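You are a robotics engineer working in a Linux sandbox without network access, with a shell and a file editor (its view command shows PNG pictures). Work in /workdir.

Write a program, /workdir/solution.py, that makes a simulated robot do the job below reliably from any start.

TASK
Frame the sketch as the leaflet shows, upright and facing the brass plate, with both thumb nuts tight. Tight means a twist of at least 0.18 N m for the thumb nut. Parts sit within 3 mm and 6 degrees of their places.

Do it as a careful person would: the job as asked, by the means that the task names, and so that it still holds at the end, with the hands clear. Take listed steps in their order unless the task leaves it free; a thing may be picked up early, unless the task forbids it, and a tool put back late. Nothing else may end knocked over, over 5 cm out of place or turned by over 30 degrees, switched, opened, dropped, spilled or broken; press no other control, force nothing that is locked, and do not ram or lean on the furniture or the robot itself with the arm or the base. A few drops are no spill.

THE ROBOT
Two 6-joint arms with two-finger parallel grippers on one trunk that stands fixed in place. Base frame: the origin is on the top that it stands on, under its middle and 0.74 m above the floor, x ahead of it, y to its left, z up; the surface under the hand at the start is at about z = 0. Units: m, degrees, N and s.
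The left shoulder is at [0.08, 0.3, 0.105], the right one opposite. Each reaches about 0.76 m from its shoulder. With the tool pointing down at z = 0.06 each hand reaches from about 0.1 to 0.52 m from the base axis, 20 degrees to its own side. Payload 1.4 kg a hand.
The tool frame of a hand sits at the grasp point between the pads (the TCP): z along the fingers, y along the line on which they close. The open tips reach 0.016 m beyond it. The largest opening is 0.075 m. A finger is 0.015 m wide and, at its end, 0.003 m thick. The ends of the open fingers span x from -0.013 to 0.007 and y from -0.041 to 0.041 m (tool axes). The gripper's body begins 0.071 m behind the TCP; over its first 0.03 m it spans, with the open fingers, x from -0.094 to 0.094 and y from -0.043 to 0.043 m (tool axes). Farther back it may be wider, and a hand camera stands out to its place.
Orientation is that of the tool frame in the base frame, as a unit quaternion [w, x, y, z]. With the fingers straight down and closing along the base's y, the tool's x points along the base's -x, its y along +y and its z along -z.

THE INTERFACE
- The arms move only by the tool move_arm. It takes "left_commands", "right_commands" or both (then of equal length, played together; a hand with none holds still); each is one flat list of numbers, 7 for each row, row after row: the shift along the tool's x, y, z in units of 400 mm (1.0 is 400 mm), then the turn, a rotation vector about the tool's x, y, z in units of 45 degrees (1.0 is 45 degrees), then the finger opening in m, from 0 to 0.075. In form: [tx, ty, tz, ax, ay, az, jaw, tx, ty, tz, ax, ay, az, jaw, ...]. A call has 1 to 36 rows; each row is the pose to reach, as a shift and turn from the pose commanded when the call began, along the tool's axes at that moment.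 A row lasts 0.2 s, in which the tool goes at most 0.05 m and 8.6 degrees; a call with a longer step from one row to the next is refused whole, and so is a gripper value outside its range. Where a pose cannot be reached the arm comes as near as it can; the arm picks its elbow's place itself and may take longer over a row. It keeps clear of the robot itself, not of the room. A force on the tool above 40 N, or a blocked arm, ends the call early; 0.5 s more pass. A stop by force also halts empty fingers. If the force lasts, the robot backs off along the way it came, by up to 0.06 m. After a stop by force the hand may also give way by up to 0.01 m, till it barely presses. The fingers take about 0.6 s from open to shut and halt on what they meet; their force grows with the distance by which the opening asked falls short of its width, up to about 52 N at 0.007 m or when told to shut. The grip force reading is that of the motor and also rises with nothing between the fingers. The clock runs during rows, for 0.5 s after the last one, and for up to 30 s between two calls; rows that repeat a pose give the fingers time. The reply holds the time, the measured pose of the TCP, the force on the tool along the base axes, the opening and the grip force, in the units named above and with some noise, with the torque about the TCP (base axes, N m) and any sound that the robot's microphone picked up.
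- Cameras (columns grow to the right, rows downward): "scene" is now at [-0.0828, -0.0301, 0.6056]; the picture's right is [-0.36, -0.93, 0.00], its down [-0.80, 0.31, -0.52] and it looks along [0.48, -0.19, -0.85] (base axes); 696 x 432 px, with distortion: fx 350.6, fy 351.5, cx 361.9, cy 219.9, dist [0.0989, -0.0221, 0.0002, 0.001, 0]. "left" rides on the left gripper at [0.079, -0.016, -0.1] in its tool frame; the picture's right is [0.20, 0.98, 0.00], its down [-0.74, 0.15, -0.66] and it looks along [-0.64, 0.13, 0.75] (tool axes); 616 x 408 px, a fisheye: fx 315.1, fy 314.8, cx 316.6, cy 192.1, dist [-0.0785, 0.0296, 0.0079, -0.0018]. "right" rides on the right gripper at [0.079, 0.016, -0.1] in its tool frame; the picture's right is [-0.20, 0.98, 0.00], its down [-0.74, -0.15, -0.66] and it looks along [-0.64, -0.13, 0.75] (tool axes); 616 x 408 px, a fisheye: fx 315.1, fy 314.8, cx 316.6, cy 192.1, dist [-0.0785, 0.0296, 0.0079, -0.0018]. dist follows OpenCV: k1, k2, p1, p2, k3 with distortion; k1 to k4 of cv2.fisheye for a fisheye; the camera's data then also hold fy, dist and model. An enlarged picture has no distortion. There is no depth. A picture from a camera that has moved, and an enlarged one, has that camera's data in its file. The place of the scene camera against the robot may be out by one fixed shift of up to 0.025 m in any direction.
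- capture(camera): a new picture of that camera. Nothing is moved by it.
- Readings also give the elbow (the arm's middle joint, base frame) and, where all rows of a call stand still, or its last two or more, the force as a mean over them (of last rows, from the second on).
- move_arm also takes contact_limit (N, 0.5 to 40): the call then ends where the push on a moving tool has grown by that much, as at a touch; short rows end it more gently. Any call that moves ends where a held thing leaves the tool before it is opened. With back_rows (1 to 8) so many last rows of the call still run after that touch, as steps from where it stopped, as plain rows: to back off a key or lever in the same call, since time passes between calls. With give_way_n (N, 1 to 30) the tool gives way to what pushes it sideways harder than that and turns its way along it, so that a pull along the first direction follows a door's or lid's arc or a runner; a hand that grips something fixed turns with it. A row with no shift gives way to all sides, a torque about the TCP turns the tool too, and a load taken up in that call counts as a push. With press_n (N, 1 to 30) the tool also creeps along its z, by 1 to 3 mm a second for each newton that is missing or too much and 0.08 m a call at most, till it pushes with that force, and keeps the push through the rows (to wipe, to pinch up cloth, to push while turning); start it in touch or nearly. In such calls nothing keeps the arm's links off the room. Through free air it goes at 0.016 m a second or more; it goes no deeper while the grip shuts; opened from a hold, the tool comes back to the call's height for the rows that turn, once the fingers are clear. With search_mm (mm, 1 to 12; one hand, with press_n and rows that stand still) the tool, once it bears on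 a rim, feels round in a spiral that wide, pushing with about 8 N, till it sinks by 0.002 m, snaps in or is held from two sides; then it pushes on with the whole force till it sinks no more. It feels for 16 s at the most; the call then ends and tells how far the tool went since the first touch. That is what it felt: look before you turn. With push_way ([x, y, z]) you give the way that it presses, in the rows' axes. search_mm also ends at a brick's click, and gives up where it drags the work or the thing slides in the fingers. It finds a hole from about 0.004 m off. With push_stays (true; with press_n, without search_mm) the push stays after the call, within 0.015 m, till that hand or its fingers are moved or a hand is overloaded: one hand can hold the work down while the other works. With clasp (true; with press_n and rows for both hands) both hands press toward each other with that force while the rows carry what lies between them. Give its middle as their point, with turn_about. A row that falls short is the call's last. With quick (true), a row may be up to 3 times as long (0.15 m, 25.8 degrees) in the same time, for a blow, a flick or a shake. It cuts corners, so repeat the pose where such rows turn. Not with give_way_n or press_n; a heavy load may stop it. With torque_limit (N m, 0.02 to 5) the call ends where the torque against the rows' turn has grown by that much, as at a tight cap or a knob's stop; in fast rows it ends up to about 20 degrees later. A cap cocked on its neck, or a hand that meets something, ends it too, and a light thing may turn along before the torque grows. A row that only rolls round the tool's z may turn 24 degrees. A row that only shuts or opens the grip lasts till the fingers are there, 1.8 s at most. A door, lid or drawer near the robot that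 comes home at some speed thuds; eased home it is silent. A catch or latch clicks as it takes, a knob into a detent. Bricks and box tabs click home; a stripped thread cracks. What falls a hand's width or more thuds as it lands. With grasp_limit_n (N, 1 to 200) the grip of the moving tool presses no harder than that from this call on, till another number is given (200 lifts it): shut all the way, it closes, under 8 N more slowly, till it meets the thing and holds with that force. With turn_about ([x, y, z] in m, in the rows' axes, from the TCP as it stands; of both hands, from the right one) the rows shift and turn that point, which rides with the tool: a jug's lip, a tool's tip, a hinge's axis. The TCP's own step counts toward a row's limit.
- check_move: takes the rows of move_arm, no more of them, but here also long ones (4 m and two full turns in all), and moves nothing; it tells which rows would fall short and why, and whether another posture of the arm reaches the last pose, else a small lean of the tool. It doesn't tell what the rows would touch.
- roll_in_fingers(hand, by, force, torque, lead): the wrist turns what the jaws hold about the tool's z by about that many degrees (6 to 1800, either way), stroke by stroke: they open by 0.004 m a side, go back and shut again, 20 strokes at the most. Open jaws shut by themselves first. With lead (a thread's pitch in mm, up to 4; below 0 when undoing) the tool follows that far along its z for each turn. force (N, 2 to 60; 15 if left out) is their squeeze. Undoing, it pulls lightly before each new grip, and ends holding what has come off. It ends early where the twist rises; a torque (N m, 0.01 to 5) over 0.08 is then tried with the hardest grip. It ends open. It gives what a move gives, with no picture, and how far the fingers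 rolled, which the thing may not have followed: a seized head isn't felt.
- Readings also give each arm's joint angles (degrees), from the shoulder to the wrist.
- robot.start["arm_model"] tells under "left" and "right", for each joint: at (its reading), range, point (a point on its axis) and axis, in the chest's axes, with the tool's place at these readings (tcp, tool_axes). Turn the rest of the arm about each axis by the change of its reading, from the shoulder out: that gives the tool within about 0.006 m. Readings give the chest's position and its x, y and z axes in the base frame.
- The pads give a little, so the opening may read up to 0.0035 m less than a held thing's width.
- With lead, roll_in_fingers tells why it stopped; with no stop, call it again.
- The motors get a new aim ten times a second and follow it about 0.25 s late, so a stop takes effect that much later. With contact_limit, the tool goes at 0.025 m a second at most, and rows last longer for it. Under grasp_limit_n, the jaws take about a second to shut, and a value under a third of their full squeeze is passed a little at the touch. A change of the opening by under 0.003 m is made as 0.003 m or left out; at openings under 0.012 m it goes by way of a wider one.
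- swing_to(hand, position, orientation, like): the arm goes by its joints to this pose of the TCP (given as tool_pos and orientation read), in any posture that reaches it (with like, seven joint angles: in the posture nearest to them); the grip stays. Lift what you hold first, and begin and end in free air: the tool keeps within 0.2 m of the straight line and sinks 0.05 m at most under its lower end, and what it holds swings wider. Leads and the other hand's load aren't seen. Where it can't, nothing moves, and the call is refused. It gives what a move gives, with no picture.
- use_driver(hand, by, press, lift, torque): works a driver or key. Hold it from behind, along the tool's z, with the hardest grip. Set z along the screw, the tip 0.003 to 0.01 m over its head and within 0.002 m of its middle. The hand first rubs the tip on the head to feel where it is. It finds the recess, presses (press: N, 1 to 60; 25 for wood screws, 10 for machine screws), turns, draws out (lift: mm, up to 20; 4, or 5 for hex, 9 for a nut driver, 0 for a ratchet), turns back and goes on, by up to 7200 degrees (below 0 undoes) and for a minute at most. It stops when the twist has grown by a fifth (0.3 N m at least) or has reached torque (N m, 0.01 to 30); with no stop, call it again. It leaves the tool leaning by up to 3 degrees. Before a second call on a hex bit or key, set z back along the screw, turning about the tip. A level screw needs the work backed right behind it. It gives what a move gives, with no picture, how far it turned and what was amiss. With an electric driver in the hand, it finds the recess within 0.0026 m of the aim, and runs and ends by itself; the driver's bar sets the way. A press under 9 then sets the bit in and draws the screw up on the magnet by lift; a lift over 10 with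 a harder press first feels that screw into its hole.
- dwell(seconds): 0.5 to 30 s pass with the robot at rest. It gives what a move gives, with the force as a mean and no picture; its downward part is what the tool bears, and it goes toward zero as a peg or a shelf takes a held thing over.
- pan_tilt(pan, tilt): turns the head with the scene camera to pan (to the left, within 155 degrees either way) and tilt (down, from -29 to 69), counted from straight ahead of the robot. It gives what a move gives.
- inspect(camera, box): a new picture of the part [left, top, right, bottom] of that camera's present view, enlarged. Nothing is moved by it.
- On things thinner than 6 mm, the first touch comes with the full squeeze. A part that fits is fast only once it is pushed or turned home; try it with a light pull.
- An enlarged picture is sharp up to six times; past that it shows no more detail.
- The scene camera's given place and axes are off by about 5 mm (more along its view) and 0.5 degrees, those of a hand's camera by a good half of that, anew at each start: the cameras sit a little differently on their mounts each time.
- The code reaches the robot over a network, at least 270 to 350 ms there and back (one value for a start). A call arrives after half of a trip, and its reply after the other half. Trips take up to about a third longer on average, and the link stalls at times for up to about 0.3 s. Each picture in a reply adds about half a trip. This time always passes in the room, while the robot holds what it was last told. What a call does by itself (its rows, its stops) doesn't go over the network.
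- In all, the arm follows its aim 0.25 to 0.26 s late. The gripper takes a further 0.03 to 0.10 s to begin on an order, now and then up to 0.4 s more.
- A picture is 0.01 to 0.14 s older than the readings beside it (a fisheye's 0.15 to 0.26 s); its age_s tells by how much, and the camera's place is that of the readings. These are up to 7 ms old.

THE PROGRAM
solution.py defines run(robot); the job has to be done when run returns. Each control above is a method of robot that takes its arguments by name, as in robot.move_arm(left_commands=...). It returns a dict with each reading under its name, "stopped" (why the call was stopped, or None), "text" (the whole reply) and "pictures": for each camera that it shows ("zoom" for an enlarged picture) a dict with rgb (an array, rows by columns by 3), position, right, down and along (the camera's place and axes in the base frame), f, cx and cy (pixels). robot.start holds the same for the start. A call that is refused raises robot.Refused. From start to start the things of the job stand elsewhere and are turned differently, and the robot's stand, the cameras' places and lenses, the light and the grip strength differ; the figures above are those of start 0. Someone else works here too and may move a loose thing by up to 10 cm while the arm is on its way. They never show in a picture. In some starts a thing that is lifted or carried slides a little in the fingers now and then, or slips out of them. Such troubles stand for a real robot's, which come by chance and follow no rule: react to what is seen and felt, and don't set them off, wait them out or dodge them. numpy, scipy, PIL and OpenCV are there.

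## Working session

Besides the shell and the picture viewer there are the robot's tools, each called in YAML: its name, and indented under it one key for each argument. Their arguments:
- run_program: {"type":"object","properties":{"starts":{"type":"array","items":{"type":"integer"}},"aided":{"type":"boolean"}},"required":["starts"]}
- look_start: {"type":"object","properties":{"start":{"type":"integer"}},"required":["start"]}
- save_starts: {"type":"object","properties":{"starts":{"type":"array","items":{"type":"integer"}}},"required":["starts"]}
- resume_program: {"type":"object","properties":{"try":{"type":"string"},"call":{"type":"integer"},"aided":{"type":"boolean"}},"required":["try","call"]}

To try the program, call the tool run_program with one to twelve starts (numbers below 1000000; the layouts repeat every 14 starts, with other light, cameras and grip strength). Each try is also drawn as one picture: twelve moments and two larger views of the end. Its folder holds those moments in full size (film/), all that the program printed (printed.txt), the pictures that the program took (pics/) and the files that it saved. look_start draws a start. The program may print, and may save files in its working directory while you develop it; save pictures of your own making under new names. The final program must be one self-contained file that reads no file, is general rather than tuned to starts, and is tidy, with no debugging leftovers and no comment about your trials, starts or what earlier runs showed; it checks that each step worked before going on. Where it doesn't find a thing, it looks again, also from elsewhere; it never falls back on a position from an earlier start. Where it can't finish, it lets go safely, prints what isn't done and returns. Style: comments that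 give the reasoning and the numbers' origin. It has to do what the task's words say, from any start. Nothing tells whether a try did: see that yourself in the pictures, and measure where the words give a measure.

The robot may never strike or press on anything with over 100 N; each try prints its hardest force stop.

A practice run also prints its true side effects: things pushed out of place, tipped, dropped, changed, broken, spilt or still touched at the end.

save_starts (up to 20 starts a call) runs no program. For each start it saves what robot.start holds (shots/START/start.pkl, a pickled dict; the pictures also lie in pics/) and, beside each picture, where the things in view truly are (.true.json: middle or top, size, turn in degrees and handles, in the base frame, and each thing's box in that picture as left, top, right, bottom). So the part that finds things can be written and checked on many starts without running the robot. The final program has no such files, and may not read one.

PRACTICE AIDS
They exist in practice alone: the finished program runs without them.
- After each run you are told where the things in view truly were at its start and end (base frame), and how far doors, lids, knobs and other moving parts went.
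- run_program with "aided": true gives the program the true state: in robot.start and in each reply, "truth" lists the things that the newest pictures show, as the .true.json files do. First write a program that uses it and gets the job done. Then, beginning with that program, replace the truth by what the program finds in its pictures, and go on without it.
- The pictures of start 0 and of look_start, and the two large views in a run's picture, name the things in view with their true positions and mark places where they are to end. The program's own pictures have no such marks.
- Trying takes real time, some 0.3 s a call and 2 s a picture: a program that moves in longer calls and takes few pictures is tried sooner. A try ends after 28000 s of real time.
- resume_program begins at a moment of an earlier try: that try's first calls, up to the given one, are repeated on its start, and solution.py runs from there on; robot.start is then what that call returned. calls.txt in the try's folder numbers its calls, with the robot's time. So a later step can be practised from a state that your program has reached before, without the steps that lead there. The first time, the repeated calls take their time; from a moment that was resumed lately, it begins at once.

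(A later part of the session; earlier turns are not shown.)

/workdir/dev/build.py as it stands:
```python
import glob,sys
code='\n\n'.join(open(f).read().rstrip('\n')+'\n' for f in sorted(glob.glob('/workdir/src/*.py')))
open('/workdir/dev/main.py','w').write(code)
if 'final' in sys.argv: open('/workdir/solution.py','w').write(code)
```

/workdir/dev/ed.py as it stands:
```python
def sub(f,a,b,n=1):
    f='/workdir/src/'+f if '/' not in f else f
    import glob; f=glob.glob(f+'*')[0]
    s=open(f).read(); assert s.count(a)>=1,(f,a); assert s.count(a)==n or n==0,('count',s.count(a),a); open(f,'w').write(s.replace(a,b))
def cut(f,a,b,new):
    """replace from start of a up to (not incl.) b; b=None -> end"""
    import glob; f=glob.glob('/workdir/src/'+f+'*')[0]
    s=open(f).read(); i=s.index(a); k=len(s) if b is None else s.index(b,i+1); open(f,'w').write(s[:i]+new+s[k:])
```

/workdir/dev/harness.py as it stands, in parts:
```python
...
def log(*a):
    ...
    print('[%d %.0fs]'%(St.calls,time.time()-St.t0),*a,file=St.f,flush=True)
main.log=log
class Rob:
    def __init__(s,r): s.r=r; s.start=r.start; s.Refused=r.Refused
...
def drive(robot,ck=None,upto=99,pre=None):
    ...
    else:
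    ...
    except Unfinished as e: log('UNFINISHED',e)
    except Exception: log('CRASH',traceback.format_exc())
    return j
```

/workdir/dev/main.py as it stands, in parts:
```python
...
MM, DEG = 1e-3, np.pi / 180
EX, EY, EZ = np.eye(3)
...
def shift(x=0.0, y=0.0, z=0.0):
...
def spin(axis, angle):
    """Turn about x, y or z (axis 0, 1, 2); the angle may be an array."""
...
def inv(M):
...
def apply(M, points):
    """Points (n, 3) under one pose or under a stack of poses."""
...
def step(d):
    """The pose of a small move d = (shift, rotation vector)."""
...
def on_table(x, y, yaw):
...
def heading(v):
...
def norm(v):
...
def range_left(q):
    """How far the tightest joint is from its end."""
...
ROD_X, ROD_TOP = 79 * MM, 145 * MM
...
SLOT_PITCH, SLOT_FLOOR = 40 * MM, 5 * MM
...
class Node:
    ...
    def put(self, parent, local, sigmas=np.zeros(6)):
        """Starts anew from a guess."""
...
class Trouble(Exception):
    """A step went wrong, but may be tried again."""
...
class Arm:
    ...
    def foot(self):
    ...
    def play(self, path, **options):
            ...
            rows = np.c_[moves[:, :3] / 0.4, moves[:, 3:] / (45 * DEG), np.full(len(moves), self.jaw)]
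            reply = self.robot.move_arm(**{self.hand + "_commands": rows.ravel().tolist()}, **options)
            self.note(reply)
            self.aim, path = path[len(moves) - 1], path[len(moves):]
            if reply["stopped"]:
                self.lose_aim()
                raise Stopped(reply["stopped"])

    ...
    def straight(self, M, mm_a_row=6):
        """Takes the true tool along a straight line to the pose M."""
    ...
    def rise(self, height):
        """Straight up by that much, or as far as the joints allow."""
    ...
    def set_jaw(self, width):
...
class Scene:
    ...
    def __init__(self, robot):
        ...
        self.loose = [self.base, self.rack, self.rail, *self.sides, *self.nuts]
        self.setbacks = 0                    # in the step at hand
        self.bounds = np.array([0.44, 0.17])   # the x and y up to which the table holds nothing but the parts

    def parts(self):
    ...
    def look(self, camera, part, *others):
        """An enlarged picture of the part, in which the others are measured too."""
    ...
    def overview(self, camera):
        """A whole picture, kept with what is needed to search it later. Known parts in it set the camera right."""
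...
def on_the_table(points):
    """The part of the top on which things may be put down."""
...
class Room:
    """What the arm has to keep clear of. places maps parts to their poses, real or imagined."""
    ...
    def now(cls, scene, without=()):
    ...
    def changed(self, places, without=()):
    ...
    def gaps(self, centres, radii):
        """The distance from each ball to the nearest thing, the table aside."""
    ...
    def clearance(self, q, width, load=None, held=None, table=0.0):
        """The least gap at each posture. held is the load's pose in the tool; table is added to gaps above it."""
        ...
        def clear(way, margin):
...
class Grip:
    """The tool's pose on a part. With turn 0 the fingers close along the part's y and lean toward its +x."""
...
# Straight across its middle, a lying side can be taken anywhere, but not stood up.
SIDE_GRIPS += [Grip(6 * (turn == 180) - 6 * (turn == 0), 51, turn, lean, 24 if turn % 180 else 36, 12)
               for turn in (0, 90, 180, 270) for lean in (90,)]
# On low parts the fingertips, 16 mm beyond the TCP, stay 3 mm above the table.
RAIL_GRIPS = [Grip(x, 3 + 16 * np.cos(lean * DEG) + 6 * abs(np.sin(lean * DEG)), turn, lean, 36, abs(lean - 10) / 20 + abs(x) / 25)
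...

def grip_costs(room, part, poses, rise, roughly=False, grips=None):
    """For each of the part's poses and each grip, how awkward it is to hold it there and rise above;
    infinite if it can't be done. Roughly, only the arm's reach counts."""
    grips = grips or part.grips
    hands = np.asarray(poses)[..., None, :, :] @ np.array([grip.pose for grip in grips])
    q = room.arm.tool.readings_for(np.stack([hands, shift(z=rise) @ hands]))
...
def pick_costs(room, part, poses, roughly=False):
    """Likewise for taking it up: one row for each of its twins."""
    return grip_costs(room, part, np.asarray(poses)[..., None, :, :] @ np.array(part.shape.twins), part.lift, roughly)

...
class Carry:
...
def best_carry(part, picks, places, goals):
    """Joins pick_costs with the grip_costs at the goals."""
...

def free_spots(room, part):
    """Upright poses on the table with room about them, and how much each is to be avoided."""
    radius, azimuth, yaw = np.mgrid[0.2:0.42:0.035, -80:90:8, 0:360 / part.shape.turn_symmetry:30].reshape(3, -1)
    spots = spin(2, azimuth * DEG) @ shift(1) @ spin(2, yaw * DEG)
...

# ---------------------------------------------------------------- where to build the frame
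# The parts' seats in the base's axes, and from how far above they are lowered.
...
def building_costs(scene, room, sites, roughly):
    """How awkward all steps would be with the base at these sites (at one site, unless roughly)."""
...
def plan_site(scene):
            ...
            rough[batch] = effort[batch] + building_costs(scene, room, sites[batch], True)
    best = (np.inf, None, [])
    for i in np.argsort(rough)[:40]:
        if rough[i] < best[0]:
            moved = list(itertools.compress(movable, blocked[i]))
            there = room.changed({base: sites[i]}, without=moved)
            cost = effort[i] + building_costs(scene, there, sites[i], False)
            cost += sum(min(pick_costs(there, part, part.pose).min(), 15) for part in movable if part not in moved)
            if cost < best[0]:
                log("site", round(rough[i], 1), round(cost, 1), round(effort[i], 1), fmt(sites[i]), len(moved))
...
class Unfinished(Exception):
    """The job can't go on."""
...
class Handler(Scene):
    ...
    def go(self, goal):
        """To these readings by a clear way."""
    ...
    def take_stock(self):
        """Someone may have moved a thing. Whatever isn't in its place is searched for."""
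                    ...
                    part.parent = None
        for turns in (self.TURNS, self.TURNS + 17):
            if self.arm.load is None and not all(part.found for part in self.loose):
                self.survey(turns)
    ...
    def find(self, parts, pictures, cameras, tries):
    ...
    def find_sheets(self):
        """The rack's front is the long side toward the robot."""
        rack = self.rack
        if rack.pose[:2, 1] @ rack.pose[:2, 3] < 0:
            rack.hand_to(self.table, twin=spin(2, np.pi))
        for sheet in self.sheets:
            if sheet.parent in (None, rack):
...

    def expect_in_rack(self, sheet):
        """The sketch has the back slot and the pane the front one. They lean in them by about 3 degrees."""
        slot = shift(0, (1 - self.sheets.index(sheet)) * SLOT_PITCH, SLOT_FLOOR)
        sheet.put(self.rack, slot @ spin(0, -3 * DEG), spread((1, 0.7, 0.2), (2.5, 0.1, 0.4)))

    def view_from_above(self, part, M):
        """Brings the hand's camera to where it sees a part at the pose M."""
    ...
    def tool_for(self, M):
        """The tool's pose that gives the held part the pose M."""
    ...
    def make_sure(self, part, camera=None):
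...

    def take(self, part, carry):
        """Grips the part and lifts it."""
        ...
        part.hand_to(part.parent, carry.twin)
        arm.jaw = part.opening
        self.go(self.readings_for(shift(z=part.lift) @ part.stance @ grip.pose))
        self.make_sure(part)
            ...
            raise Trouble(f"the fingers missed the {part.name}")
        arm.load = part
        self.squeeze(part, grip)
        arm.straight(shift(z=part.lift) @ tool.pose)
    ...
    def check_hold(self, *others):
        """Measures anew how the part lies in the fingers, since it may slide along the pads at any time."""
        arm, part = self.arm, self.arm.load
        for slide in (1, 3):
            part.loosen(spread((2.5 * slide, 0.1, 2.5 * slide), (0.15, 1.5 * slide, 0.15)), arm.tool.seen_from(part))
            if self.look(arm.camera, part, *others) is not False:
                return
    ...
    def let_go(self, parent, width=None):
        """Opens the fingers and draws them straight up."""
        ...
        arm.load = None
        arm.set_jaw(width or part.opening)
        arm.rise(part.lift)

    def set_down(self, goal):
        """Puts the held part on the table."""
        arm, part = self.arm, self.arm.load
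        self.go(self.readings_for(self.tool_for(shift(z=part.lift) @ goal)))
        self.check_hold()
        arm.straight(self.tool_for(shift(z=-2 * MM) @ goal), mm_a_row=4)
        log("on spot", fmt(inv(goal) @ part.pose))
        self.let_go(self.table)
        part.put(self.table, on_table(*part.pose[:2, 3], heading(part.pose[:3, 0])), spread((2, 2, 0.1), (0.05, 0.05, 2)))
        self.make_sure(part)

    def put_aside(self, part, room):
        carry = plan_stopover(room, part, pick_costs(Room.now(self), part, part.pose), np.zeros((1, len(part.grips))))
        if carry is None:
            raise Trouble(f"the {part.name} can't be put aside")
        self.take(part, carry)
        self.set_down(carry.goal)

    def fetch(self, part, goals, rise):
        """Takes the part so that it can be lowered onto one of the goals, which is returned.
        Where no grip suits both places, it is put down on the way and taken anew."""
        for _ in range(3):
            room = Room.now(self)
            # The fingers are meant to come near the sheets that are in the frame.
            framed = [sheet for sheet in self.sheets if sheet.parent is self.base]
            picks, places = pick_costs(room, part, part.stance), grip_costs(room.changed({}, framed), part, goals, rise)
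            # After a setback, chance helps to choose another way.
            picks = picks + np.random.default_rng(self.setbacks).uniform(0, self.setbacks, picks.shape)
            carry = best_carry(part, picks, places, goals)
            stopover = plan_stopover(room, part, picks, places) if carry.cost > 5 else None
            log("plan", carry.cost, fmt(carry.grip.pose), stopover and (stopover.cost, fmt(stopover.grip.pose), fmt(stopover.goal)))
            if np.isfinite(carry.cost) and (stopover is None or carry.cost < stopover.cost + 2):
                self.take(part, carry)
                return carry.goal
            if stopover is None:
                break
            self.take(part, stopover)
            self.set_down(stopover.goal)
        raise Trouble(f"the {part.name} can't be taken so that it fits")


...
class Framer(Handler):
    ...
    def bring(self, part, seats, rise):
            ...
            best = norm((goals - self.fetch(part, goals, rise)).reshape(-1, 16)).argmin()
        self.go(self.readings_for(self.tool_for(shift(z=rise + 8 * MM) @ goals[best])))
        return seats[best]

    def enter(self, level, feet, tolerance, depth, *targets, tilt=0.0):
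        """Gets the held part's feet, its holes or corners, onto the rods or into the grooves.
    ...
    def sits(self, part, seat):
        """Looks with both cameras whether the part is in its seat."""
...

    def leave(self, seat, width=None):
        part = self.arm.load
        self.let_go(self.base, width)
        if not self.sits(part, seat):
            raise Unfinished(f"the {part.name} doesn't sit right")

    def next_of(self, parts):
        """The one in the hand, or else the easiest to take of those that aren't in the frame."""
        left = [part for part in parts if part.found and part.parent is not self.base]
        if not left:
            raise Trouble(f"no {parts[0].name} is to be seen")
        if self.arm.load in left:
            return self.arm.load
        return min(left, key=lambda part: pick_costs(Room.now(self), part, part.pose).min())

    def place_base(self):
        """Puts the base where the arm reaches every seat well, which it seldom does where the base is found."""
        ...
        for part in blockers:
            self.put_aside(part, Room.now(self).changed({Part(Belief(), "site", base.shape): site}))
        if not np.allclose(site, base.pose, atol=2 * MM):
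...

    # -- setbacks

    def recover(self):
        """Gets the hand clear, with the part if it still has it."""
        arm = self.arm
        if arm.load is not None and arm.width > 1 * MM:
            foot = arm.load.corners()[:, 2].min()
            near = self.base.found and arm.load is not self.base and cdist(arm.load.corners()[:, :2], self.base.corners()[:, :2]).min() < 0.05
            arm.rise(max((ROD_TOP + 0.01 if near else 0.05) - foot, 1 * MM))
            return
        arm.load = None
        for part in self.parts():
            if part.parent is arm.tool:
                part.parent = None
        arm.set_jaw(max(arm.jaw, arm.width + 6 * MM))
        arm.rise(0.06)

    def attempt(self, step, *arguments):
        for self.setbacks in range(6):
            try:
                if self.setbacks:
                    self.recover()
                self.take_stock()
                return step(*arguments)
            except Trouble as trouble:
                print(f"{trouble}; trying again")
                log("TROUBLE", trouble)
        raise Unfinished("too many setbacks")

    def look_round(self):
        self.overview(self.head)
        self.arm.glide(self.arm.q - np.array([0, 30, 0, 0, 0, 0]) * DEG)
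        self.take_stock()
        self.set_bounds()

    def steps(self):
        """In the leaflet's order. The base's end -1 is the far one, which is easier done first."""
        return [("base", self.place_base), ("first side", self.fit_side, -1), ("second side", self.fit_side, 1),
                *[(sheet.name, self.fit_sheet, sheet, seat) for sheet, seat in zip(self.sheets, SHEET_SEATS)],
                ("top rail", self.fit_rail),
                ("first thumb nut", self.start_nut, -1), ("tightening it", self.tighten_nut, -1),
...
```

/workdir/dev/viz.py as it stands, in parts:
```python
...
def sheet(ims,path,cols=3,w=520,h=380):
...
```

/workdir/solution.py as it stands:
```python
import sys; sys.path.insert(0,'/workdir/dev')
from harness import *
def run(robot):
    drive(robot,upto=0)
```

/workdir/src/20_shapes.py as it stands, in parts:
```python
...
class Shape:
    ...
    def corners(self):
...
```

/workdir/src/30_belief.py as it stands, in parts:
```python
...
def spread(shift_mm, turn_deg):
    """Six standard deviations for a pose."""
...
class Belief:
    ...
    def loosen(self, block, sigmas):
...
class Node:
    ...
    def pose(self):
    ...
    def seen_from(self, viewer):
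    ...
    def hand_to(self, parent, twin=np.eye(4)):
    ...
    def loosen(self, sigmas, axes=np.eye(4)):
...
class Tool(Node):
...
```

```bash
cd /workdir && python - <<'E'
import sys; sys.path.insert(0,'/workdir/dev')
from ed import *
cut('70','SIDE_GRIPS += [','# On low parts','''SIDE_GRIPS += [Grip(0, 51, turn, lean, 24 if turn % 180 else 36, 12, back=8) for turn in (0, 90, 180, 270) for lean in (-90, 90)]
''')
cut('70','def free_spots(','# ---------------------------------------------------------------- where to build','''def free_spots(room, part, rest):
    """Poses on the table with room about them, and how much each is to be avoided."""
    radius, azimuth, yaw = np.mgrid[0.2:0.42:0.035, -80:90:8, 0:360 / part.shape.turn_symmetry:30].reshape(3, -1)
    spots = spin(2, azimuth * DEG) @ shift(1) @ spin(2, yaw * DEG)
    spots[:, :2, 3] = spots[:, :2, 3] * radius[:, None] + room.foot[:2]
    skin = apply(rest, part.shape.skin)
    outline = apply(spots, skin[skin[:, 2] < 2 * MM]) + 0.01 * EZ
    gap = room.changed({}, without=[part]).gaps(outline, 0).min(1)
    fine = (gap > 0.025) & on_the_table(outline).all(1)
    spots, costs = spots[fine] @ rest, (np.maximum(0.07 - gap, 0) * 40 + abs(radius - 0.29) * 8)[fine]
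    costs += 3 * norm(spots[:, :2, 3] - part.pose[:2, 3])
    return spots[np.argsort(costs)[:360]], np.sort(costs)[:360]


def plan_stopover(room, part, picks, places=None, later=None, grips=None):
    """A carry to a spot on the table from which the goal is in easy reach, or else to any good spot.
    places are the grip_costs at the goal; later is the room as it will be when the part is taken again."""
    def total(spots, roughly):
        there = grip_costs(room, part, spots, part.lift, roughly, grips)
        again = pick_costs(later or room, part, spots, roughly).min(-2)
        onward = again.min(-1) if places is None else np.minimum((again + places.min(0)).min(-1), again.min(-1) + 20)
        return (picks.min(0) + there).min(-1) + np.minimum(onward, 30), there

    # A side that lies is stood up if that can be done.
    for rest in [np.eye(4)] + [part.rest(part.pose)] * int(abs(part.pose[2, 2]) < 0.3 and grips is None):
        spots, costs = free_spots(room, part, rest)
        for batch in np.array_split(np.argsort(costs + total(spots, True)[0]), len(spots) // 12 + 1)[:8]:
            totals, there = total(spots[batch], False)
            if np.isfinite(totals).any():
                best = (totals + costs[batch]).argmin()
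                carry = best_carry(part, picks, there[best, None], spots[batch[best], None])
                carry.cost = totals[best] + costs[batch[best]]
                return carry
    return None


''')
sub('80',"        arm.jaw = part.opening\n","        arm.jaw = grip.opening\n")
sub('80',"        arm.load = part\n        self.squeeze","        arm.load, self.grip = part, grip\n        self.squeeze")
sub('80',"arm.set_jaw(width or part.opening)","arm.set_jaw(width or self.grip.opening)")
sub('60',"        self.setbacks = 0  ","        self.grip = None                     # on the part in the hand\n        self.setbacks = 0  ")
cut('80',"    def set_down(self",None,'''    def set_down(self, goal):
        """Puts the held part on the table."""
        arm, part = self.arm, self.arm.load
        self.go(self.readings_for(self.tool_for(shift(z=part.lift) @ goal)))
        self.check_hold()
        arm.straight(self.tool_for(shift(z=-2 * MM) @ goal), mm_a_row=4)
        log("on spot", fmt(inv(goal) @ part.pose))
        self.let_go(self.table)
        spot = on_table(*apply(part.pose, part.shape.middle)[:2], heading((part.pose @ inv(goal))[:3, 0]))
        part.put(self.table, spot @ part.rest(goal))
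        part.slide(2, 2)
        self.make_sure(part)

    def picks(self, part, without=()):
        """After a setback, chance helps to choose another way."""
        costs = pick_costs(Room.now(self, without), part, part.stance)
        return costs + np.random.default_rng(self.setbacks).uniform(0, self.setbacks, costs.shape)

    def move(self, part, carry):
        self.take(part, carry)
        self.set_down(carry.goal)

    def put_aside(self, part, keep_free=()):
        """keep_free are pairs of a part and a pose which has to stay free for it."""
        carry = plan_stopover(Room.now(self).changed(dict(keep_free)), part, self.picks(part))
        if carry is None:
            raise Trouble(f"the {part.name} can't be put aside")
        self.move(part, carry)

    def make_reachable(self, part):
        """Clears away the neighbour that is in the hand's way, or has the left arm bring the part nearer."""
        others = [other for other in (self.rail, *self.sides, *self.nuts) if other.parent is self.table and other is not part]
        for other in sorted(others, key=lambda other: norm(other.pose[:3, 3] - part.pose[:3, 3]))[:2]:
            if self.picks(part, without=[other]).min() < self.picks(part).min() and np.isfinite(self.picks(other).min()):
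                return self.put_aside(other, [(Part(Belief(), "", other.shape), other.pose)])
        if part in self.sheets:
            raise Trouble(f"the {part.name} is out of reach")
        self.go(self.LOOKOUT - 55 * DEG * np.eye(6)[0])
        later = Room.now(self)
        self.change_arms()
        self.go(self.LOOKOUT - 30 * DEG * np.eye(6)[0])
        self.look(self.arm.camera, part)
        carry = plan_stopover(Room.now(self), part, self.picks(part), later=later)
        if carry is None:
            raise Trouble(f"the {part.name} is out of reach")
        self.move(part, carry)
        self.change_arms()

    def change_arms(self):
        if self.arm.hand == "left":
            self.go(self.LOOKOUT + 30 * DEG * np.eye(6)[0])
        self.arm, self.idle_arm = self.idle_arm, self.arm

    def fetch(self, part, goals, rise):
        """Takes the part so that it can be lowered onto one of the goals, which is returned.
        Where no grip suits both places, it is put down on the way and taken anew."""
        for _ in range(4):
            room = Room.now(self)
            # The fingers are meant to come near the sheets that are in the frame.
            framed = [sheet for sheet in self.sheets if sheet.parent is self.base]
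            picks, places = self.picks(part), grip_costs(room.changed({}, framed), part, goals, rise)
            carry = best_carry(part, picks, places, goals)
            stopover = plan_stopover(room, part, picks, places) if carry.cost > 5 and part not in self.sheets else None
            log("plan", carry.cost, fmt(carry.grip.pose), stopover and (stopover.cost, fmt(stopover.grip.pose), fmt(stopover.goal)))
            if np.isfinite(carry.cost) and (stopover is None or carry.cost < stopover.cost + 2):
                self.take(part, carry)
                return carry.goal
            if not np.isfinite(places).any():
                break
            if stopover is None:
                self.make_reachable(part)
            else:
                self.move(part, stopover)
        raise Trouble(f"the {part.name} can't be taken so that it fits")
''')
sub('90','self.put_aside(part, Room.now(self).changed({Part(Belief(), "site", base.shape): site}))','self.put_aside(part, [(Part(Belief(), "", base.shape), site)])')
sub('70','''    radius, azimuth, yaw = np.mgrid[0.2:0.42:0.035, -80:90:8, 0:360''','''    radius, azimuth, yaw = np.mgrid[0.2:0.42:0.035, -80:90:8, 0:360''')
sub('70','''    best = (np.inf, None, [])
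    for i in np.argsort(rough)[:40]:
        if rough[i] < best[0]:
            moved = list(itertools.compress(movable, blocked[i]))
            there = room.changed({base: sites[i]}, without=moved)
            cost = effort[i] + building_costs(scene, there, sites[i], False)
            cost += sum(min(pick_costs(there, part, part.pose).min(), 15) for part in movable if part not in moved)
''','''    best, now = (np.inf, None, []), {part: min(pick_costs(Room.now(scene), part, part.pose).min(), 12) for part in movable}
    for i in np.argsort(rough)[:60]:
        if rough[i] < best[0]:
            moved = list(itertools.compress(movable, blocked[i]))
            there = room.changed({base: sites[i]}, without=moved)
            cost = effort[i] + building_costs(scene, there, sites[i], False)
            for part in movable if cost < best[0] else ():
                cost += now[part] if part in moved else min(pick_costs(there, part, part.pose).min(), 12)
''')
E
python dev/build.py; dev/dryall
```

```text
0 [side c6.4, down r305 az-24 turn330, base c1.6, down r290 az54 turn204] [side c0.9] [side c1.4, down r305 az-24 turn210, side c0.6] [sketch c2.0] [mount c2.0] [pane c0.2] [rail c1.5] [nut c2.6 v33] [stroke 135] [nut c2.6 v0] [stroke 155] rows 3868 19s
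1 [] [side c1.0] [side c3.2, down r270 az0 turn270, side c0.6] [sketch c2.8] [mount c2.8] [pane c1.0] [rail c2.0] [nut c2.6 v13] [stroke 170] [nut c4.6 v2] [stroke 170] rows 3559 15s
2 [base c1.7, down r245 az60 turn156] [side c4.8] [side c3.0, down r270 az-8 turn150, side c1.5 v0] [sketch c1.9] [mount c1.9] [pane c0.2] [rail c32.1, down r270 az-40 turn30, rail c1.5] [nut c2.6] [stroke 170] [nut c2.8 v0] [stroke 150] rows 4019 19s
3 [base c1.9, down r260 az48 turn204] [side c1.1] [side c3.2, down r270 az-56 turn180, side c1.0] [sketch c5.3] [mount c3.6] [pane c1.1] [rail c0.9] [nut c2.6 v36] [stroke 170] [nut c2.6 v0] [stroke 160] rows 3680 17s
4 [base c3.2, down r305 az66 turn192] [side c2.7, down r270 az24 turn330, side c0.9] [side c3.8, down r270 az-64 turn270, side c1.6] [sketch c3.8] [mount c3.7] [pane c2.5] [rail c0.9] [nut c2.6 v55] [stroke 140] [nut c2.6 v0] [stroke 170] rows 3977 18s
5 [rail c5.3, down r235 az-64 turn60, base c2.6, down r260 az72 turn156] [side c1.9, down r305 az-24 turn60, side c1.0] [side c2.6, down r270 az0 turn210, side c1.0 v0] [sketch c2.0] [mount c2.0] [pane c0.2] [rail c0.9] [nut c4.1 v30] [stroke 170] [nut c12.6 v3] [stroke 160] rows 4151 21s
6 [rail c4.5, down r270 az-48 turn60, base c3.3, down r290 az60 turn204] [side c1.3] [side c0.7] [sketch c2.0] [mount c2.0] [pane c0.2] [rail c1.4] [nut c2.7 v28] [stroke 130] [nut c4.2 v0] [stroke 150] rows 3825 12s
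7 [base c1.0, down r305 az72 turn204] [side c0.8] [side c0.2] [sketch c1.9] [mount c1.9] [pane c0.1] [rail c5.1] [nut c2.6 v0] [stroke 155] [nut c2.6 v0] [stroke 170] rows 3639 20s
8 [base c1.7, down r275 az66 turn156] [side c0.8] [side c1.6, down r305 az-8 turn150, side c0.6 v28] [sketch c2.0] [mount c2.0] [pane c0.2] [rail c2.9] [nut c2.6] [stroke 170] [nut c2.6 v0] [stroke 170] rows 3694 19s
9 [base c4.4, down r305 az66 turn168] [side c2.3, down r305 az-40 turn30, side c0.9] [side c2.8, down r305 az-40 turn210, side c0.1] [sketch c3.8] [mount c2.4] [pane c0.2] [rail c0.9] [nut c2.6] [stroke 130] [nut c2.6 v0] [stroke 170] rows 3916 20s
10 [] [side c1.6] [side c6.1, down r270 az-64 turn210, side c1.1] [sketch c3.9] [mount c2.9] [pane c0.9] [rail c1.4] [nut c2.8 v19] [stroke 140] [nut c2.8 v0] [stroke 170] rows 3680 14s
11 [rail c4.2, down r270 az80 turn360, base c1.6, down r290 az48 turn192] [side c1.5, down r270 az-24 turn90, side c0.8] [side c0.3] [sketch c2.0] [mount c2.0] [pane c0.2] [rail c0.9] [nut c2.5] [stroke 170] [nut c2.6 v26] [stroke 170] rows 3855 18s
12 [side c1.8, down r270 az-56 turn0, base c1.9, down r260 az54 turn204] [side c0.9] [side c3.4] [sketch c2.1] [mount c2.1] [pane c0.3] [rail c0.9] [nut c2.6 v33] [stroke 170] [nut c2.6 v0] [stroke 160] rows 3737 13s
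13 [base c1.6, down r290 az60 turn192] [side c0.8] [side c1.1, down r305 az-16 turn210, side c0.1] [sketch c2.1] [mount c2.1] [pane c0.3] [rail c1.0] [nut c2.6 v44] [stroke 160] [nut c2.6 v0] [stroke 170] rows 3669 11s
```

```bash
cd /workdir && python - <<'E'
import sys; sys.path.insert(0,'/workdir/dev')
from ed import *
sub('70',"again = pick_costs(later or room, part, spots, roughly).min(-2)","again = pick_costs(later or room, part, spots, roughly or later is not None).min(-2)")
sub('70',"places are the grip_costs at the goal; later is the room as it will be when the part is taken again.","places are the grip_costs at the goal; later is the other arm's room, if that is to take the part from there.")
sub('70',"later=None, grips=None):","later=None):")
sub('70',"part.lift, roughly, grips)","part.lift, roughly)")
sub('70',"int(abs(part.pose[2, 2]) < 0.3 and grips is None)","int(abs(part.pose[2, 2]) < 0.3)")
sub('70',"def grip_costs(room, part, poses, rise, roughly=False, grips=None):","def grip_costs(room, part, poses, rise, roughly=False):")
sub('70',"    grips = grips or part.grips\n","    grips = part.grips\n")
sub('50','''            reply = self.robot.move_arm(**{self.hand + "_commands": rows.ravel().tolist()}, **options)
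''','''            try:
                reply = self.robot.move_arm(**{self.hand + "_commands": rows.ravel().tolist()}, **options)
            except self.robot.Refused as refusal:
                raise Trouble(f"a move was refused ({refusal})")
''')
sub('80','''        for turns in (self.TURNS, self.TURNS + 17):
''','''        if self.base.found + self.rack.found == 1:
            self.find([self.base, self.rack], [self.overview(self.head)], [self.head], 2)
        for turns in (self.TURNS, self.TURNS + 17):
''')
cut('80',"    def take(self","        self.go(self.readings_for(shift(z=part.lift) @ part.stance",'''    def take(self, part, carry, opening=None):
        """Grips the part and lifts it."""
        arm, tool, grip = self.arm, self.arm.tool, carry.grip
        part.hand_to(part.parent, carry.twin)
        arm.jaw = opening or grip.opening
''')
sub('80','''        for slide in (1, 3):
            part.loosen(spread((2.5 * slide, 0.1, 2.5 * slide), (0.15, 1.5 * slide, 0.15)), arm.tool.seen_from(part))
''','''        for slide in (1, 3, 7):
            part.loosen(spread((2.5 * slide, 0.1, 2.5 * slide), (0.15, 1.5 * slide, 0.15)), arm.tool.seen_from(part))
            if part is self.base:   # its rod may roll between the pads
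                part.loosen(spread(0, (0, 0, 3 * slide)), shift(*self.grip.pose[:3, 3]))
''')
sub('80','''    def make_reachable(self''','''    def put_back(self):
        """Frees the hand, on the nearest spot that suits its grip."""
        part, room = self.arm.load, Room.now(self)
        for rest in itertools.chain(*part.shape.rests):
            spots, costs = free_spots(room, part, rest)
            q = self.arm.tool.readings_for(self.tool_for(np.array([spots, shift(z=part.lift) @ spots])))
            for i in [i for i in np.nonzero(range_left(q).min(0) > 2 * DEG)[0] if norm(q[1, i] - self.arm.q) < 2.5][:40]:
                if room.clearance(q[:, i], self.grip.opening, table=6 * MM).min() > 5 * MM:
                    return self.set_down(spots[i])
        raise Trouble(f"there is no place for the {part.name}")

    def make_reachable(self''')
sub('60',"        self.setbacks = 0  ","        self.target = None                   # the seat that it is on its way to\n        self.setbacks = 0  ")
sub('90','''        self.go(self.readings_for(self.tool_for(shift(z=rise + 8 * MM) @ goals[best])))
''','''        self.target = seats[best]
        self.go(self.readings_for(self.tool_for(shift(z=rise + 8 * MM) @ goals[best])))
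''')
cut('90',"    def leave(self","    def next_of",'''    def leave(self, seat, width=None):
        """Lets the held part go. If it doesn't sit then, it is taken out again."""
        part = self.arm.load
        left_at = part.seen_from(self.base)
        self.let_go(self.base, width)
        if self.sits(part, seat) or self.view_from_above(part, self.base.pose @ seat) and self.sits(part, seat):
            return
        part.put(self.base, left_at, spread(3, 4))
        self.take(part, Carry(0, np.eye(4), self.grip, seat), width)
        raise Trouble(f"the {part.name} didn't sit right")

''')
cut('90',"    def next_of","    def place_base",'''    def next_of(self, parts):
        """The easiest to take of those that aren't in the frame."""
        left = [part for part in parts if part.found and part.parent is not self.base]
        if not left or not self.base.found:
            raise Trouble(f"the {(self.base if left else parts[0]).name} isn't to be seen")
        return min(left, key=lambda part: self.picks(part).min())

''')
cut('90',"    # -- setbacks","    def look_round",'''    # -- setbacks

    def back_off(self):
        """Lifts the hand clear. True if a part that has slipped out of it has dropped into its seat."""
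        arm, part, seat = self.arm, self.arm.load, self.target
        if part is not None and arm.width > 1 * MM:
            frame = self.base.corners() if self.base.found and part is not self.base else part.corners() + 1
            height = ROD_TOP + 0.012 if cdist(part.corners()[:, :2], frame[:, :2]).min() < 0.08 else part.lift
            arm.rise(max(height - part.corners()[:, 2].min(), 1 * MM))
            return False
        above_seat = part is not None and seat is not None and norm((inv(seat) @ part.seen_from(self.base))[:2, 3]) < 0.01
        arm.load = None
        arm.set_jaw(max(arm.jaw, arm.width + 5 * MM))
        arm.rise(0.06)
        if above_seat and self.sits(part, shift(z=6 * MM * (part in self.nuts)) @ seat):
            return True
        for other in self.loose + self.sheets:
            if other is part or other.parent is arm.tool:
                other.parent = None
        self.find_sheets()
        return False

    def free_hand(self, sheets_too):
        part = self.arm.load
        if part is not None and (sheets_too or part not in self.sheets):
            self.take_stock()
            self.check_hold()
            self.return_sheet() if part in self.sheets else self.put_back()
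        if self.arm.hand == "left":
            self.change_arms()

    def return_sheet(self):
        sheet = self.arm.load
        slot = self.slot_of(sheet) @ spin(0, 2 * DEG)
        self.go(self.readings_for(self.tool_for(self.rack.pose @ shift(z=0.03) @ slot)))
        self.enter(lambda: self.rack.pose @ shift(z=19 * MM) @ slot, np.outer((-70 * MM, 70 * MM), EX), (0.8, 0.4, 2),
                   12 * MM, self.rack, tilt=2 * DEG)
        self.let_go(self.rack)
        self.expect_in_rack(sheet)

    def attempt(self, step, *arguments):
        for self.setbacks in range(8):
            try:
                if self.setbacks and self.back_off():
                    return
                self.target = None
                self.free_hand(sheets_too=self.setbacks == 3)
                self.take_stock()
                return step(*arguments)
            except Trouble as trouble:
                print(f"{trouble}; trying again")
                log("TROUBLE", trouble)
        raise Unfinished("too many setbacks")

    def withdraw(self):
        """Ends with empty hands, well above everything."""
        for self.setbacks in range(3):
            try:
                if self.arm.load is not None or self.setbacks:
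                    self.back_off()
                self.free_hand(sheets_too=True)
                return self.go(self.LOOKOUT)
            except Trouble as trouble:
                print(trouble)

''')
sub('80','''    def expect_in_rack(self, sheet):
        """The sketch has the back slot and the pane the front one. They lean in them by about 3 degrees."""
        slot = shift(0, (1 - self.sheets.index(sheet)) * SLOT_PITCH, SLOT_FLOOR)
        sheet.put(self.rack, slot @ spin(0, -3 * DEG), spread((1, 0.7, 0.2), (2.5, 0.1, 0.4)))
''','''    def slot_of(self, sheet):
        """The sketch has the back slot and the pane the front one."""
        return shift(0, (1 - self.sheets.index(sheet)) * SLOT_PITCH, SLOT_FLOOR)

    def expect_in_rack(self, sheet):
        sheet.put(self.rack, self.slot_of(sheet) @ spin(0, -3 * DEG), spread((1, 0.7, 0.2), (2.5, 0.1, 0.4)))
''')
sub('80','''        if rack.pose[:2, 1] @ rack.pose[:2, 3] < 0:
            rack.hand_to(self.table, twin=spin(2, np.pi))
''','''        if rack.found and rack.pose[:2, 1] @ rack.pose[:2, 3] < 0:
            rack.hand_to(self.table, twin=spin(2, np.pi))
''')
sub('/workdir/dev/harness.py',"    except Exception: log('CRASH',traceback.format_exc())\n","    except Exception: log('CRASH',traceback.format_exc())\n    if upto==99:\n        try: j.withdraw()\n        except Exception: log('CRASH',traceback.format_exc())\n")
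sub('/workdir/dev/harness.py',"main.log=log\n","main.log=log; main.print=lambda *a:None\n")
E
python dev/build.py; python dev/dry.py 2; cat > solution.py <<'E'
import sys; sys.path.insert(0,'/workdir/dev')
from harness import *
def run(robot):
    drive(robot)
E
```

```text
2 [base c1.7, down r245 az60 turn156] [side c4.8] [side c3.0, down r270 az-8 turn150, side c1.5 v0] [sketch c1.9] [mount c1.9] [pane c0.2] [rail c2.4, down r270 az-40 turn30, rail c1.5] [nut c2.6] [stroke 170] [nut c2.8 v0] [stroke 150] rows 4019 23s
```

run_program:
  starts: [8,1,0,2]
  aided: true

```text
start 8: the program ran to its end; ended at 1299 s after 533 calls; force stops 0; side effects: none; picture: runs/030_start8/film.png
truly, at the start (base frame, m): frame base middle [0.174, -0.122, 0.073], turned -144.0 degrees; frame side middle [0.363, -0.299, 0.051], turned 34.0 degrees; frame side middle [0.424, -0.243, 0.051], turned 13.0 degrees; ball and cone sketch middle [0.411, -0.089, 0.053], turned -87.0 degrees; window mount middle [0.371, -0.091, 0.053], turned -87.0 degrees; acrylic pane middle [0.331, -0.094, 0.053], turned -87.0 degrees; top rail middle [0.264, 0.147, 0.007], turned -9.0 degrees; thumb nut middle [0.235, -0.301, 0.009], turned -58.0 degrees; thumb nut middle [0.292, -0.272, 0.009], turned 122.0 degrees; manikin chest middle [0.351, 0.41, 0.05], turned -90.0 degrees; manikin forearm middle [0.281, 0.377, 0.052], turned -90.0 degrees; manikin forearm middle [0.281, 0.447, 0.052], turned -90.0 degrees; framing leaflet middle [0.575, -0.176, 0.133], turned -87.0 degrees; peg board middle [0.283, 0.45, 0.021], turned -90.0 degrees; sheet rack middle [0.369, -0.092, 0.012], turned -87.0 degrees; manikin upper arm middle [0.213, 0.413, 0.033], turned -90.0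 degrees
truly, at the end (base frame, m): frame base middle [0.167, -0.06, 0.073], turned -139.0 degrees; frame side middle [0.11, -0.11, 0.067], turned -139.0 degrees; frame side middle [0.224, -0.01, 0.067], turned 43.0 degrees; ball and cone sketch middle [0.175, -0.068, 0.068], turned -139.0 degrees; window mount middle [0.168, -0.06, 0.068], turned -138.0 degrees; acrylic pane middle [0.16, -0.052, 0.068], turned -138.0 degrees; top rail middle [0.166, -0.06, 0.125], turned 41.0 degrees; thumb nut middle [0.108, -0.112, 0.141], turned -23.0 degrees; thumb nut middle [0.226, -0.008, 0.141], turned 130.0 degrees; manikin chest middle [0.351, 0.41, 0.05], turned -90.0 degrees; manikin forearm middle [0.281, 0.377, 0.052], turned -90.0 degrees; manikin forearm middle [0.281, 0.447, 0.052], turned -90.0 degrees; peg board middle [0.283, 0.45, 0.021], turned -90.0 degrees; manikin upper arm middle [0.213, 0.413, 0.033], turned -90.0 degrees; manikin thigh middle [0.351, 0.525, 0.05], turned -90.0 degrees; sheet rack middle [0.37, -0.091, 0.012], turned -86.0 degrees

start 1: the program ran to its end; ended at 1735 s after 698 calls; force stops 0; side effects: none; picture: runs/030_start1/film.png
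truly, at the start (base frame, m): frame base middle [0.252, -0.126, 0.073], turned -91.0 degrees; frame side middle [0.225, -0.462, 0.051], turned -70.0 degrees; frame side middle [0.159, -0.19, 0.051], turned 119.0 degrees; ball and cone sketch middle [0.41, -0.13, 0.053], turned -90.0 degrees; window mount middle [0.37, -0.13, 0.053], turned -90.0 degrees; acrylic pane middle [0.33, -0.13, 0.053], turned -90.0 degrees; top rail middle [0.246, 0.094, 0.007], turned 103.0 degrees; thumb nut middle [0.428, -0.281, 0.009], turned -163.0 degrees; thumb nut middle [0.285, -0.401, 0.009], turned -113.0 degrees; manikin chest middle [0.351, 0.31, 0.05], turned -90.0 degrees; manikin forearm middle [0.281, 0.277, 0.052], turned -90.0 degrees; manikin forearm middle [0.281, 0.347, 0.052], turned -90.0 degrees; sheet rack middle [0.368, -0.13, 0.012], turned -90.0 degrees; manikin thigh middle [0.351, 0.425, 0.05], turned -90.0 degrees; peg board middle [0.283, 0.35, 0.021], turned -90.0 degrees; manikin shin middle [0.288, 0.425, 0.05], turned -90.0 degrees
truly, at the end (base frame, m): frame base middle [0.245, -0.125, 0.073], turned -98.0 degrees; frame side middle [0.255, -0.049, 0.067], turned 83.0 degrees; frame side middle [0.234, -0.2, 0.067], turned -99.0 degrees; ball and cone sketch middle [0.256, -0.127, 0.068], turned -98.0 degrees; window mount middle [0.245, -0.125, 0.068], turned -98.0 degrees; acrylic pane middle [0.234, -0.123, 0.068], turned -98.0 degrees; top rail middle [0.244, -0.126, 0.125], turned 82.0 degrees; thumb nut middle [0.234, -0.203, 0.141], turned -115.0 degrees; thumb nut middle [0.256, -0.047, 0.141], turned -41.0 degrees; manikin chest middle [0.351, 0.31, 0.05], turned -90.0 degrees; manikin forearm middle [0.281, 0.277, 0.052], turned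 -90.0 degrees; manikin forearm middle [0.281, 0.347, 0.052], turned -90.0 degrees; manikin thigh middle [0.351, 0.425, 0.05], turned -90.0 degrees; peg board middle [0.283, 0.35, 0.021], turned -90.0 degrees; manikin shin middle [0.288, 0.425, 0.05], turned -90.0 degrees; manikin upper arm middle [0.213, 0.313, 0.033], turned -90.0 degrees

start 0: the program ran to its end; ended at 166 s after 75 calls; force stops 0; side effects: none; picture: runs/030_start0/film.png
truly, at the start (base frame, m): frame base middle [0.248, -0.14, 0.073], turned -89.0 degrees; frame side middle [0.163, -0.452, 0.051], turned -73.0 degrees; frame side middle [0.151, -0.144, 0.018], turned 126.0 degrees; ball and cone sketch middle [0.419, -0.072, 0.053], turned -84.0 degrees; window mount middle [0.379, -0.076, 0.053], turned -84.0 degrees; acrylic pane middle [0.34, -0.08, 0.053], turned -84.0 degrees; top rail middle [0.186, 0.103, 0.007], turned -9.0 degrees; thumb nut middle [0.113, -0.113, 0.009], turned -145.0 degrees; thumb nut middle [0.361, -0.305, 0.009], turned 15.0 degrees; manikin chest middle [0.351, 0.31, 0.05], turned -90.0 degrees; manikin forearm middle [0.281, 0.277, 0.052], turned -90.0 degrees; manikin forearm middle [0.281, 0.347, 0.052], turned -90.0 degrees; manikin thigh middle [0.351, 0.425, 0.05], turned -90.0 degrees; peg board middle [0.283, 0.35, 0.021], turned -90.0 degrees; manikin shin middle [0.288, 0.425, 0.05], turned -90.0 degrees; manikin upper arm middle [0.213, 0.313, 0.033], turned -90.0 degrees
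truly, at the end (base frame, m): frame base middle [0.247, -0.132, 0.073], turned -88.0 degrees; frame side middle [0.163, -0.452, 0.051], turned -73.0 degrees; frame side middle [0.151, -0.144, 0.018], turned 126.0 degrees; ball and cone sketch middle [0.419, -0.072, 0.053], turned -84.0 degrees; window mount middle [0.379, -0.076, 0.053], turned -84.0 degrees; acrylic pane middle [0.34, -0.08, 0.053], turned -84.0 degrees; top rail middle [0.186, 0.103, 0.007], turned -9.0 degrees; thumb nut middle [0.113, -0.113, 0.009], turned -145.0 degrees; thumb nut middle [0.361, -0.305, 0.009], turned 15.0 degrees; manikin chest middle [0.351, 0.31, 0.05], turned -90.0 degrees; manikin forearm middle [0.281, 0.277, 0.052], turned -90.0 degrees; manikin forearm middle [0.281, 0.347, 0.052], turned -90.0 degrees; manikin thigh middle [0.351, 0.425, 0.05], turned -90.0 degrees; peg board middle [0.283, 0.35, 0.021], turned -90.0 degrees; manikin shin middle [0.288, 0.425, 0.05], turned -90.0 degrees; manikin upper arm middle [0.213, 0.313, 0.033], turned -90.0 degrees

start 2: the program ran to its end; ended at 731 s after 270 calls; force stops 0; side effects: none; picture: runs/030_start2/film.png
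truly, at the start (base frame, m): frame base middle [0.167, -0.143, 0.073], turned 97.0 degrees; frame side middle [0.201, -0.331, 0.051], turned 18.0 degrees; frame side middle [0.37, -0.305, 0.051], turned -101.0 degrees; ball and cone sketch middle [0.412, -0.08, 0.053], turned -99.0 degrees; window mount middle [0.372, -0.074, 0.053], turned -99.0 degrees; acrylic pane middle [0.333, -0.068, 0.053], turned -99.0 degrees; top rail middle [0.291, 0.148, 0.007], turned -23.0 degrees; thumb nut middle [0.332, -0.226, 0.009], turned 137.0 degrees; thumb nut middle [0.19, 0.019, 0.009], turned 31.0 degrees; manikin chest middle [0.351, 0.41, 0.05], turned -90.0 degrees; manikin forearm middle [0.281, 0.377, 0.052], turned -90.0 degrees; manikin forearm middle [0.281, 0.447, 0.052], turned -90.0 degrees; peg board middle [0.283, 0.45, 0.021], turned -90.0 degrees; manikin upper arm middle [0.213, 0.413, 0.033], turned -90.0 degrees; manikin thigh middle [0.351, 0.525, 0.05], turned -90.0 degrees; sheet rack middle [0.37, -0.074, 0.012], turned -99.0 degrees
truly, at the end (base frame, m): frame base middle [0.173, -0.098, 0.073], turned -142.0 degrees; frame side middle [0.113, -0.144, 0.067], turned -142.0 degrees; frame side middle [0.233, -0.051, 0.067], turned 37.0 degrees; ball and cone sketch middle [0.18, -0.106, 0.068], turned -142.0 degrees; window mount middle [0.174, -0.097, 0.068], turned -142.0 degrees; acrylic pane middle [0.166, -0.089, 0.068], turned -142.0 degrees; top rail middle [0.291, 0.148, 0.007], turned -23.0 degrees; thumb nut middle [0.332, -0.226, 0.009], turned 137.0 degrees; thumb nut middle [0.19, 0.019, 0.009], turned 31.0 degrees; manikin shin middle [0.288, 0.525, 0.05], turned -90.0 degrees; manikin forearm middle [0.281, 0.447, 0.052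], turned -90.0 degrees; manikin upper arm middle [0.213, 0.413, 0.033], turned -90.0 degrees; manikin forearm middle [0.281, 0.377, 0.052], turned -90.0 degrees; manikin thigh middle [0.351, 0.525, 0.05], turned -90.0 degrees; peg board middle [0.283, 0.45, 0.021], turned -90.0 degrees; manikin chest middle [0.351, 0.41, 0.05], turned -90.0 degrees
```

```bash
cd /workdir; for s in 8 1 0 2; do echo "== $s"; grep -E "STEP|TROUBLE|UNFIN|CRASH|DONE|Error|stopped|move_arm \||MISSING" runs/030_start$s/log.txt | cut -c1-170 | sed 's/\] STEP/]/' | tr '\n' ' '; echo; done; dev/ll "STEP base" 030_start0 | head -50
```

```text
== 8
[21 37s] base [43 83s] first side [89 142s] second side [136 202s] sketch [165 233s] mount [196 268s] pane [235 310s] top rail [263 338s] first thumb nut [290 369s] tightening it [390 494s] move_arm | stopped in row 7 (right hand): the torque grew by the amount asked; the commanded pose is now the measured one | right joints allow a turn about the [399 503s] second thumb nut [424 535s] tightening it [523 672s] move_arm | stopped in row 15 (right hand): the torque grew by the amount asked; the commanded pose is now the measured one | right joints allow a turn about th [531 681s] DONE 
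== 1
[27 51s] base [34 70s] first side [71 120s] second side [152 263s] TROUBLE the side doesn't go in [221 352s] TROUBLE the side doesn't go in [305 461s] sketch [337 496s] mount [366 524s] pane [404 569s] top rail [434 600s] first thumb nut [464 641s] tightening it [558 775s] move_arm | stopped in row 6 (right hand): the torque grew by the amount asked; the commanded pose is now the measured one | right joints allow a turn about the [566 783s] second thumb nut [588 810s] tightening it [688 953s] move_arm | stopped in row 9 (right hand): the torque grew by the amount asked; the commanded pose is now the measured one | right joints allow a turn about the [696 963s] DONE 
== 0
[23 38s] base [35 69s] TROUBLE the fingers missed the side [61 107s] TROUBLE the fingers missed the side [62 108s] TROUBLE a move was refused (row 5 steps farther than a row can; nothing moved) [63 109s] TROUBLE a move was refused (row 5 steps farther than a row can; nothing moved) [64 110s] TROUBLE a move was refused (row 6 steps farther than a row can; nothing moved) [65 110s] TROUBLE a move was refused (row 6 steps farther than a row can; nothing moved) [66 111s] TROUBLE a move was refused (row 6 steps farther than a row can; nothing moved) [67 112s] TROUBLE a move was refused (row 4 steps farther than a row can; nothing moved) [67 112s] UNFINISHED too many setbacks 
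== 2
[23 46s] base [44 88s] first side [98 181s] second side [144 240s] sketch [178 276s] mount [215 325s] pane [223 332s] TROUBLE the pane isn't where it was [260 373s] top rail [268 383s] CRASH Traceback (most recent call last):     log('STEP',name); j.attempt(*st); j.done=i+1; checkpoint(j,'s%d'%j.done) TypeError: unsupported operand type(s) for -: 'float' and 'NoneType' 
[23 38s] STEP base
[29 47s] site 13.4 23.3 7.0 [216.2 -78.3   0. ] [  -0.   -0. -102.] 1
[33 67s] down [-26.8  -1.  -42.6] [0.6 0.4 0.1]
[35 69s] width 0.0 40.1
[35 69s] TROUBLE the fingers missed the side
[55 86s]   confirm scene side True [ 148. -148.    0.] [ 0.  0. 36.] rests 3 e653/q0.91/s0/c0.99 e531/q0.57/s0/c1.00 e71/q0.46/s1/c0.95 e9/q0.40/s2/c0.98
[55 88s] site 13.1 23.0 6.9 [214.1 -78.5   0. ] [  -0.   -0. -102.] 1
[59 105s] down [-137.2 -107.9   -3.4] [  8.5 -26.1 -36.4]
[61 107s] width 0.0081 51.4
[61 107s] TROUBLE the fingers missed the side
[62 108s] TROUBLE a move was refused (row 5 steps farther than a row can; nothing moved)
[63 109s] TROUBLE a move was refused (row 5 steps farther than a row can; nothing moved)
[64 110s] TROUBLE a move was refused (row 6 steps farther than a row can; nothing moved)
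[65 110s] TROUBLE a move was refused (row 6 steps farther than a row can; nothing moved)
[66 111s] TROUBLE a move was refused (row 6 steps farther than a row can; nothing moved)
[67 112s] TROUBLE a move was refused (row 4 steps farther than a row can; nothing moved)
[67 112s] UNFINISHED too many setbacks
```

```bash
cd /workdir && sed -n '28,70p' runs/030_start0/calls.txt | tr '\n' ';'; grep -A14 CRASH runs/030_start2/log.txt | cut -c1-160; awk '/STEP base/{f=1} f' runs/030_start0/log.txt | sed -n 1,14p | cut -c1-200
```

```text
28 46.9 s inspect;29 47.6 s inspect;30 64.5 s move_arm;31 68.9 s move_arm;32 69.3 s inspect;33 70.9 s move_arm;34 71.2 s inspect;35 73.7 s move_arm;36 75.5 s move_arm;37 79.4 s move_arm;38 79.7 s inspect;39 80.4 s inspect;40 80.9 s inspect;41 81.6 s inspect;42 82.3 s inspect;43 86.5 s move_arm;44 86.9 s capture;45 87.5 s capture;46 90.8 s move_arm;47 91.1 s capture;48 94.4 s move_arm;49 94.7 s capture;50 97.9 s move_arm;51 98.3 s capture;52 101.5 s move_arm;53 101.8 s capture;54 102.5 s capture;55 103.9 s inspect;56 123.8 s move_arm;57 129.3 s move_arm;58 129.7 s inspect;59 138.1 s move_arm;60 138.4 s inspect;61 140.8 s move_arm;62 142.6 s move_arm;63 144.8 s move_arm;64 147.1 s move_arm;65 149.3 s move_arm;66 151.2 s move_arm;67 153.8 s move_arm;68 162.2 s move_arm;69 165.6 s move_arm;[268 383s] CRASH Traceback (most recent call last):
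  File "/workdir/dev/harness.py", line 83, in drive
    log('STEP',name); j.attempt(*st); j.done=i+1; checkpoint(j,'s%d'%j.done)
                      ~~~~~~~~~^^^^^
  File "/workdir/dev/main.py", line 2027, in attempt
    return step(*arguments)
  File "/workdir/dev/main.py", line 1899, in fit_rail
    seat = self.bring(self.next_of([self.rail]), [RAIL_SEAT @ twin for twin in self.rail.shape.twins], RAIL_RISE)
  File "/workdir/dev/main.py", line 1787, in bring
    best = norm((goals - self.fetch(part, goals, rise)).reshape(-1, 16)).argmin()
                         ~~~~~~~~~~^^^^^^^^^^^^^^^^^^^
  File "/workdir/dev/main.py", line 1764, in fetch
    self.make_reachable(part)
    ~~~~~~~~~~~~~~~~~~~^^^^^^
  File "/workdir/dev/main.py", line 1735, in make_reachable
[23 38s] STEP base
[24 40s]    see scene base True n374 q0.78 s1 c0.84 [-0.  -0.1  0.1] [-0.  0.  0.]
[25 41s]    see scene rack True n430 q0.92 s0 c0.18 [ 0.1  0.  -0.1] [ 0. -0.  0.]
[26 42s]    see scene top rail True n400 q0.95 s0 c1.00 [-0.1 -0.  -0.1] [0. 0. 0.]
[27 42s]    see scene side True n145 q0.92 s0 c0.99 [-0.1 -0.1  0. ] [-0.  0. -0.]
[28 43s]    see scene thumb nut True n157 q0.68 s0 c1.00 [0. 0. 0.] [-0.  -0.   0.8]
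[29 44s]    see scene thumb nut True n128 q0.87 s0 c1.00 [-0.1  0.1  0.1] [-0.   0.  -0.2]
[29 47s] site 13.4 23.3 7.0 [216.2 -78.3   0. ] [  -0.   -0. -102.] 1
[32 66s]    see right side True n291 q0.84 s6 c1.00 [ 4.5 -1.9 -4. ] [-0.2 -0.7 -0.8]
[33 67s] down [-26.8  -1.  -42.6] [0.6 0.4 0.1]
[34 68s]    see right side True n342 q0.84 s2 c0.99 [-0.5  0.4 -0.1] [-0.   0.1  0. ]
[35 69s] width 0.0 40.1
[35 69s] TROUBLE the fingers missed the side
[38 71s]    see scene base True n378 q0.85 s2 c0.92 [ 0. -0.  0.] [-0.  -0.   0.1]
```

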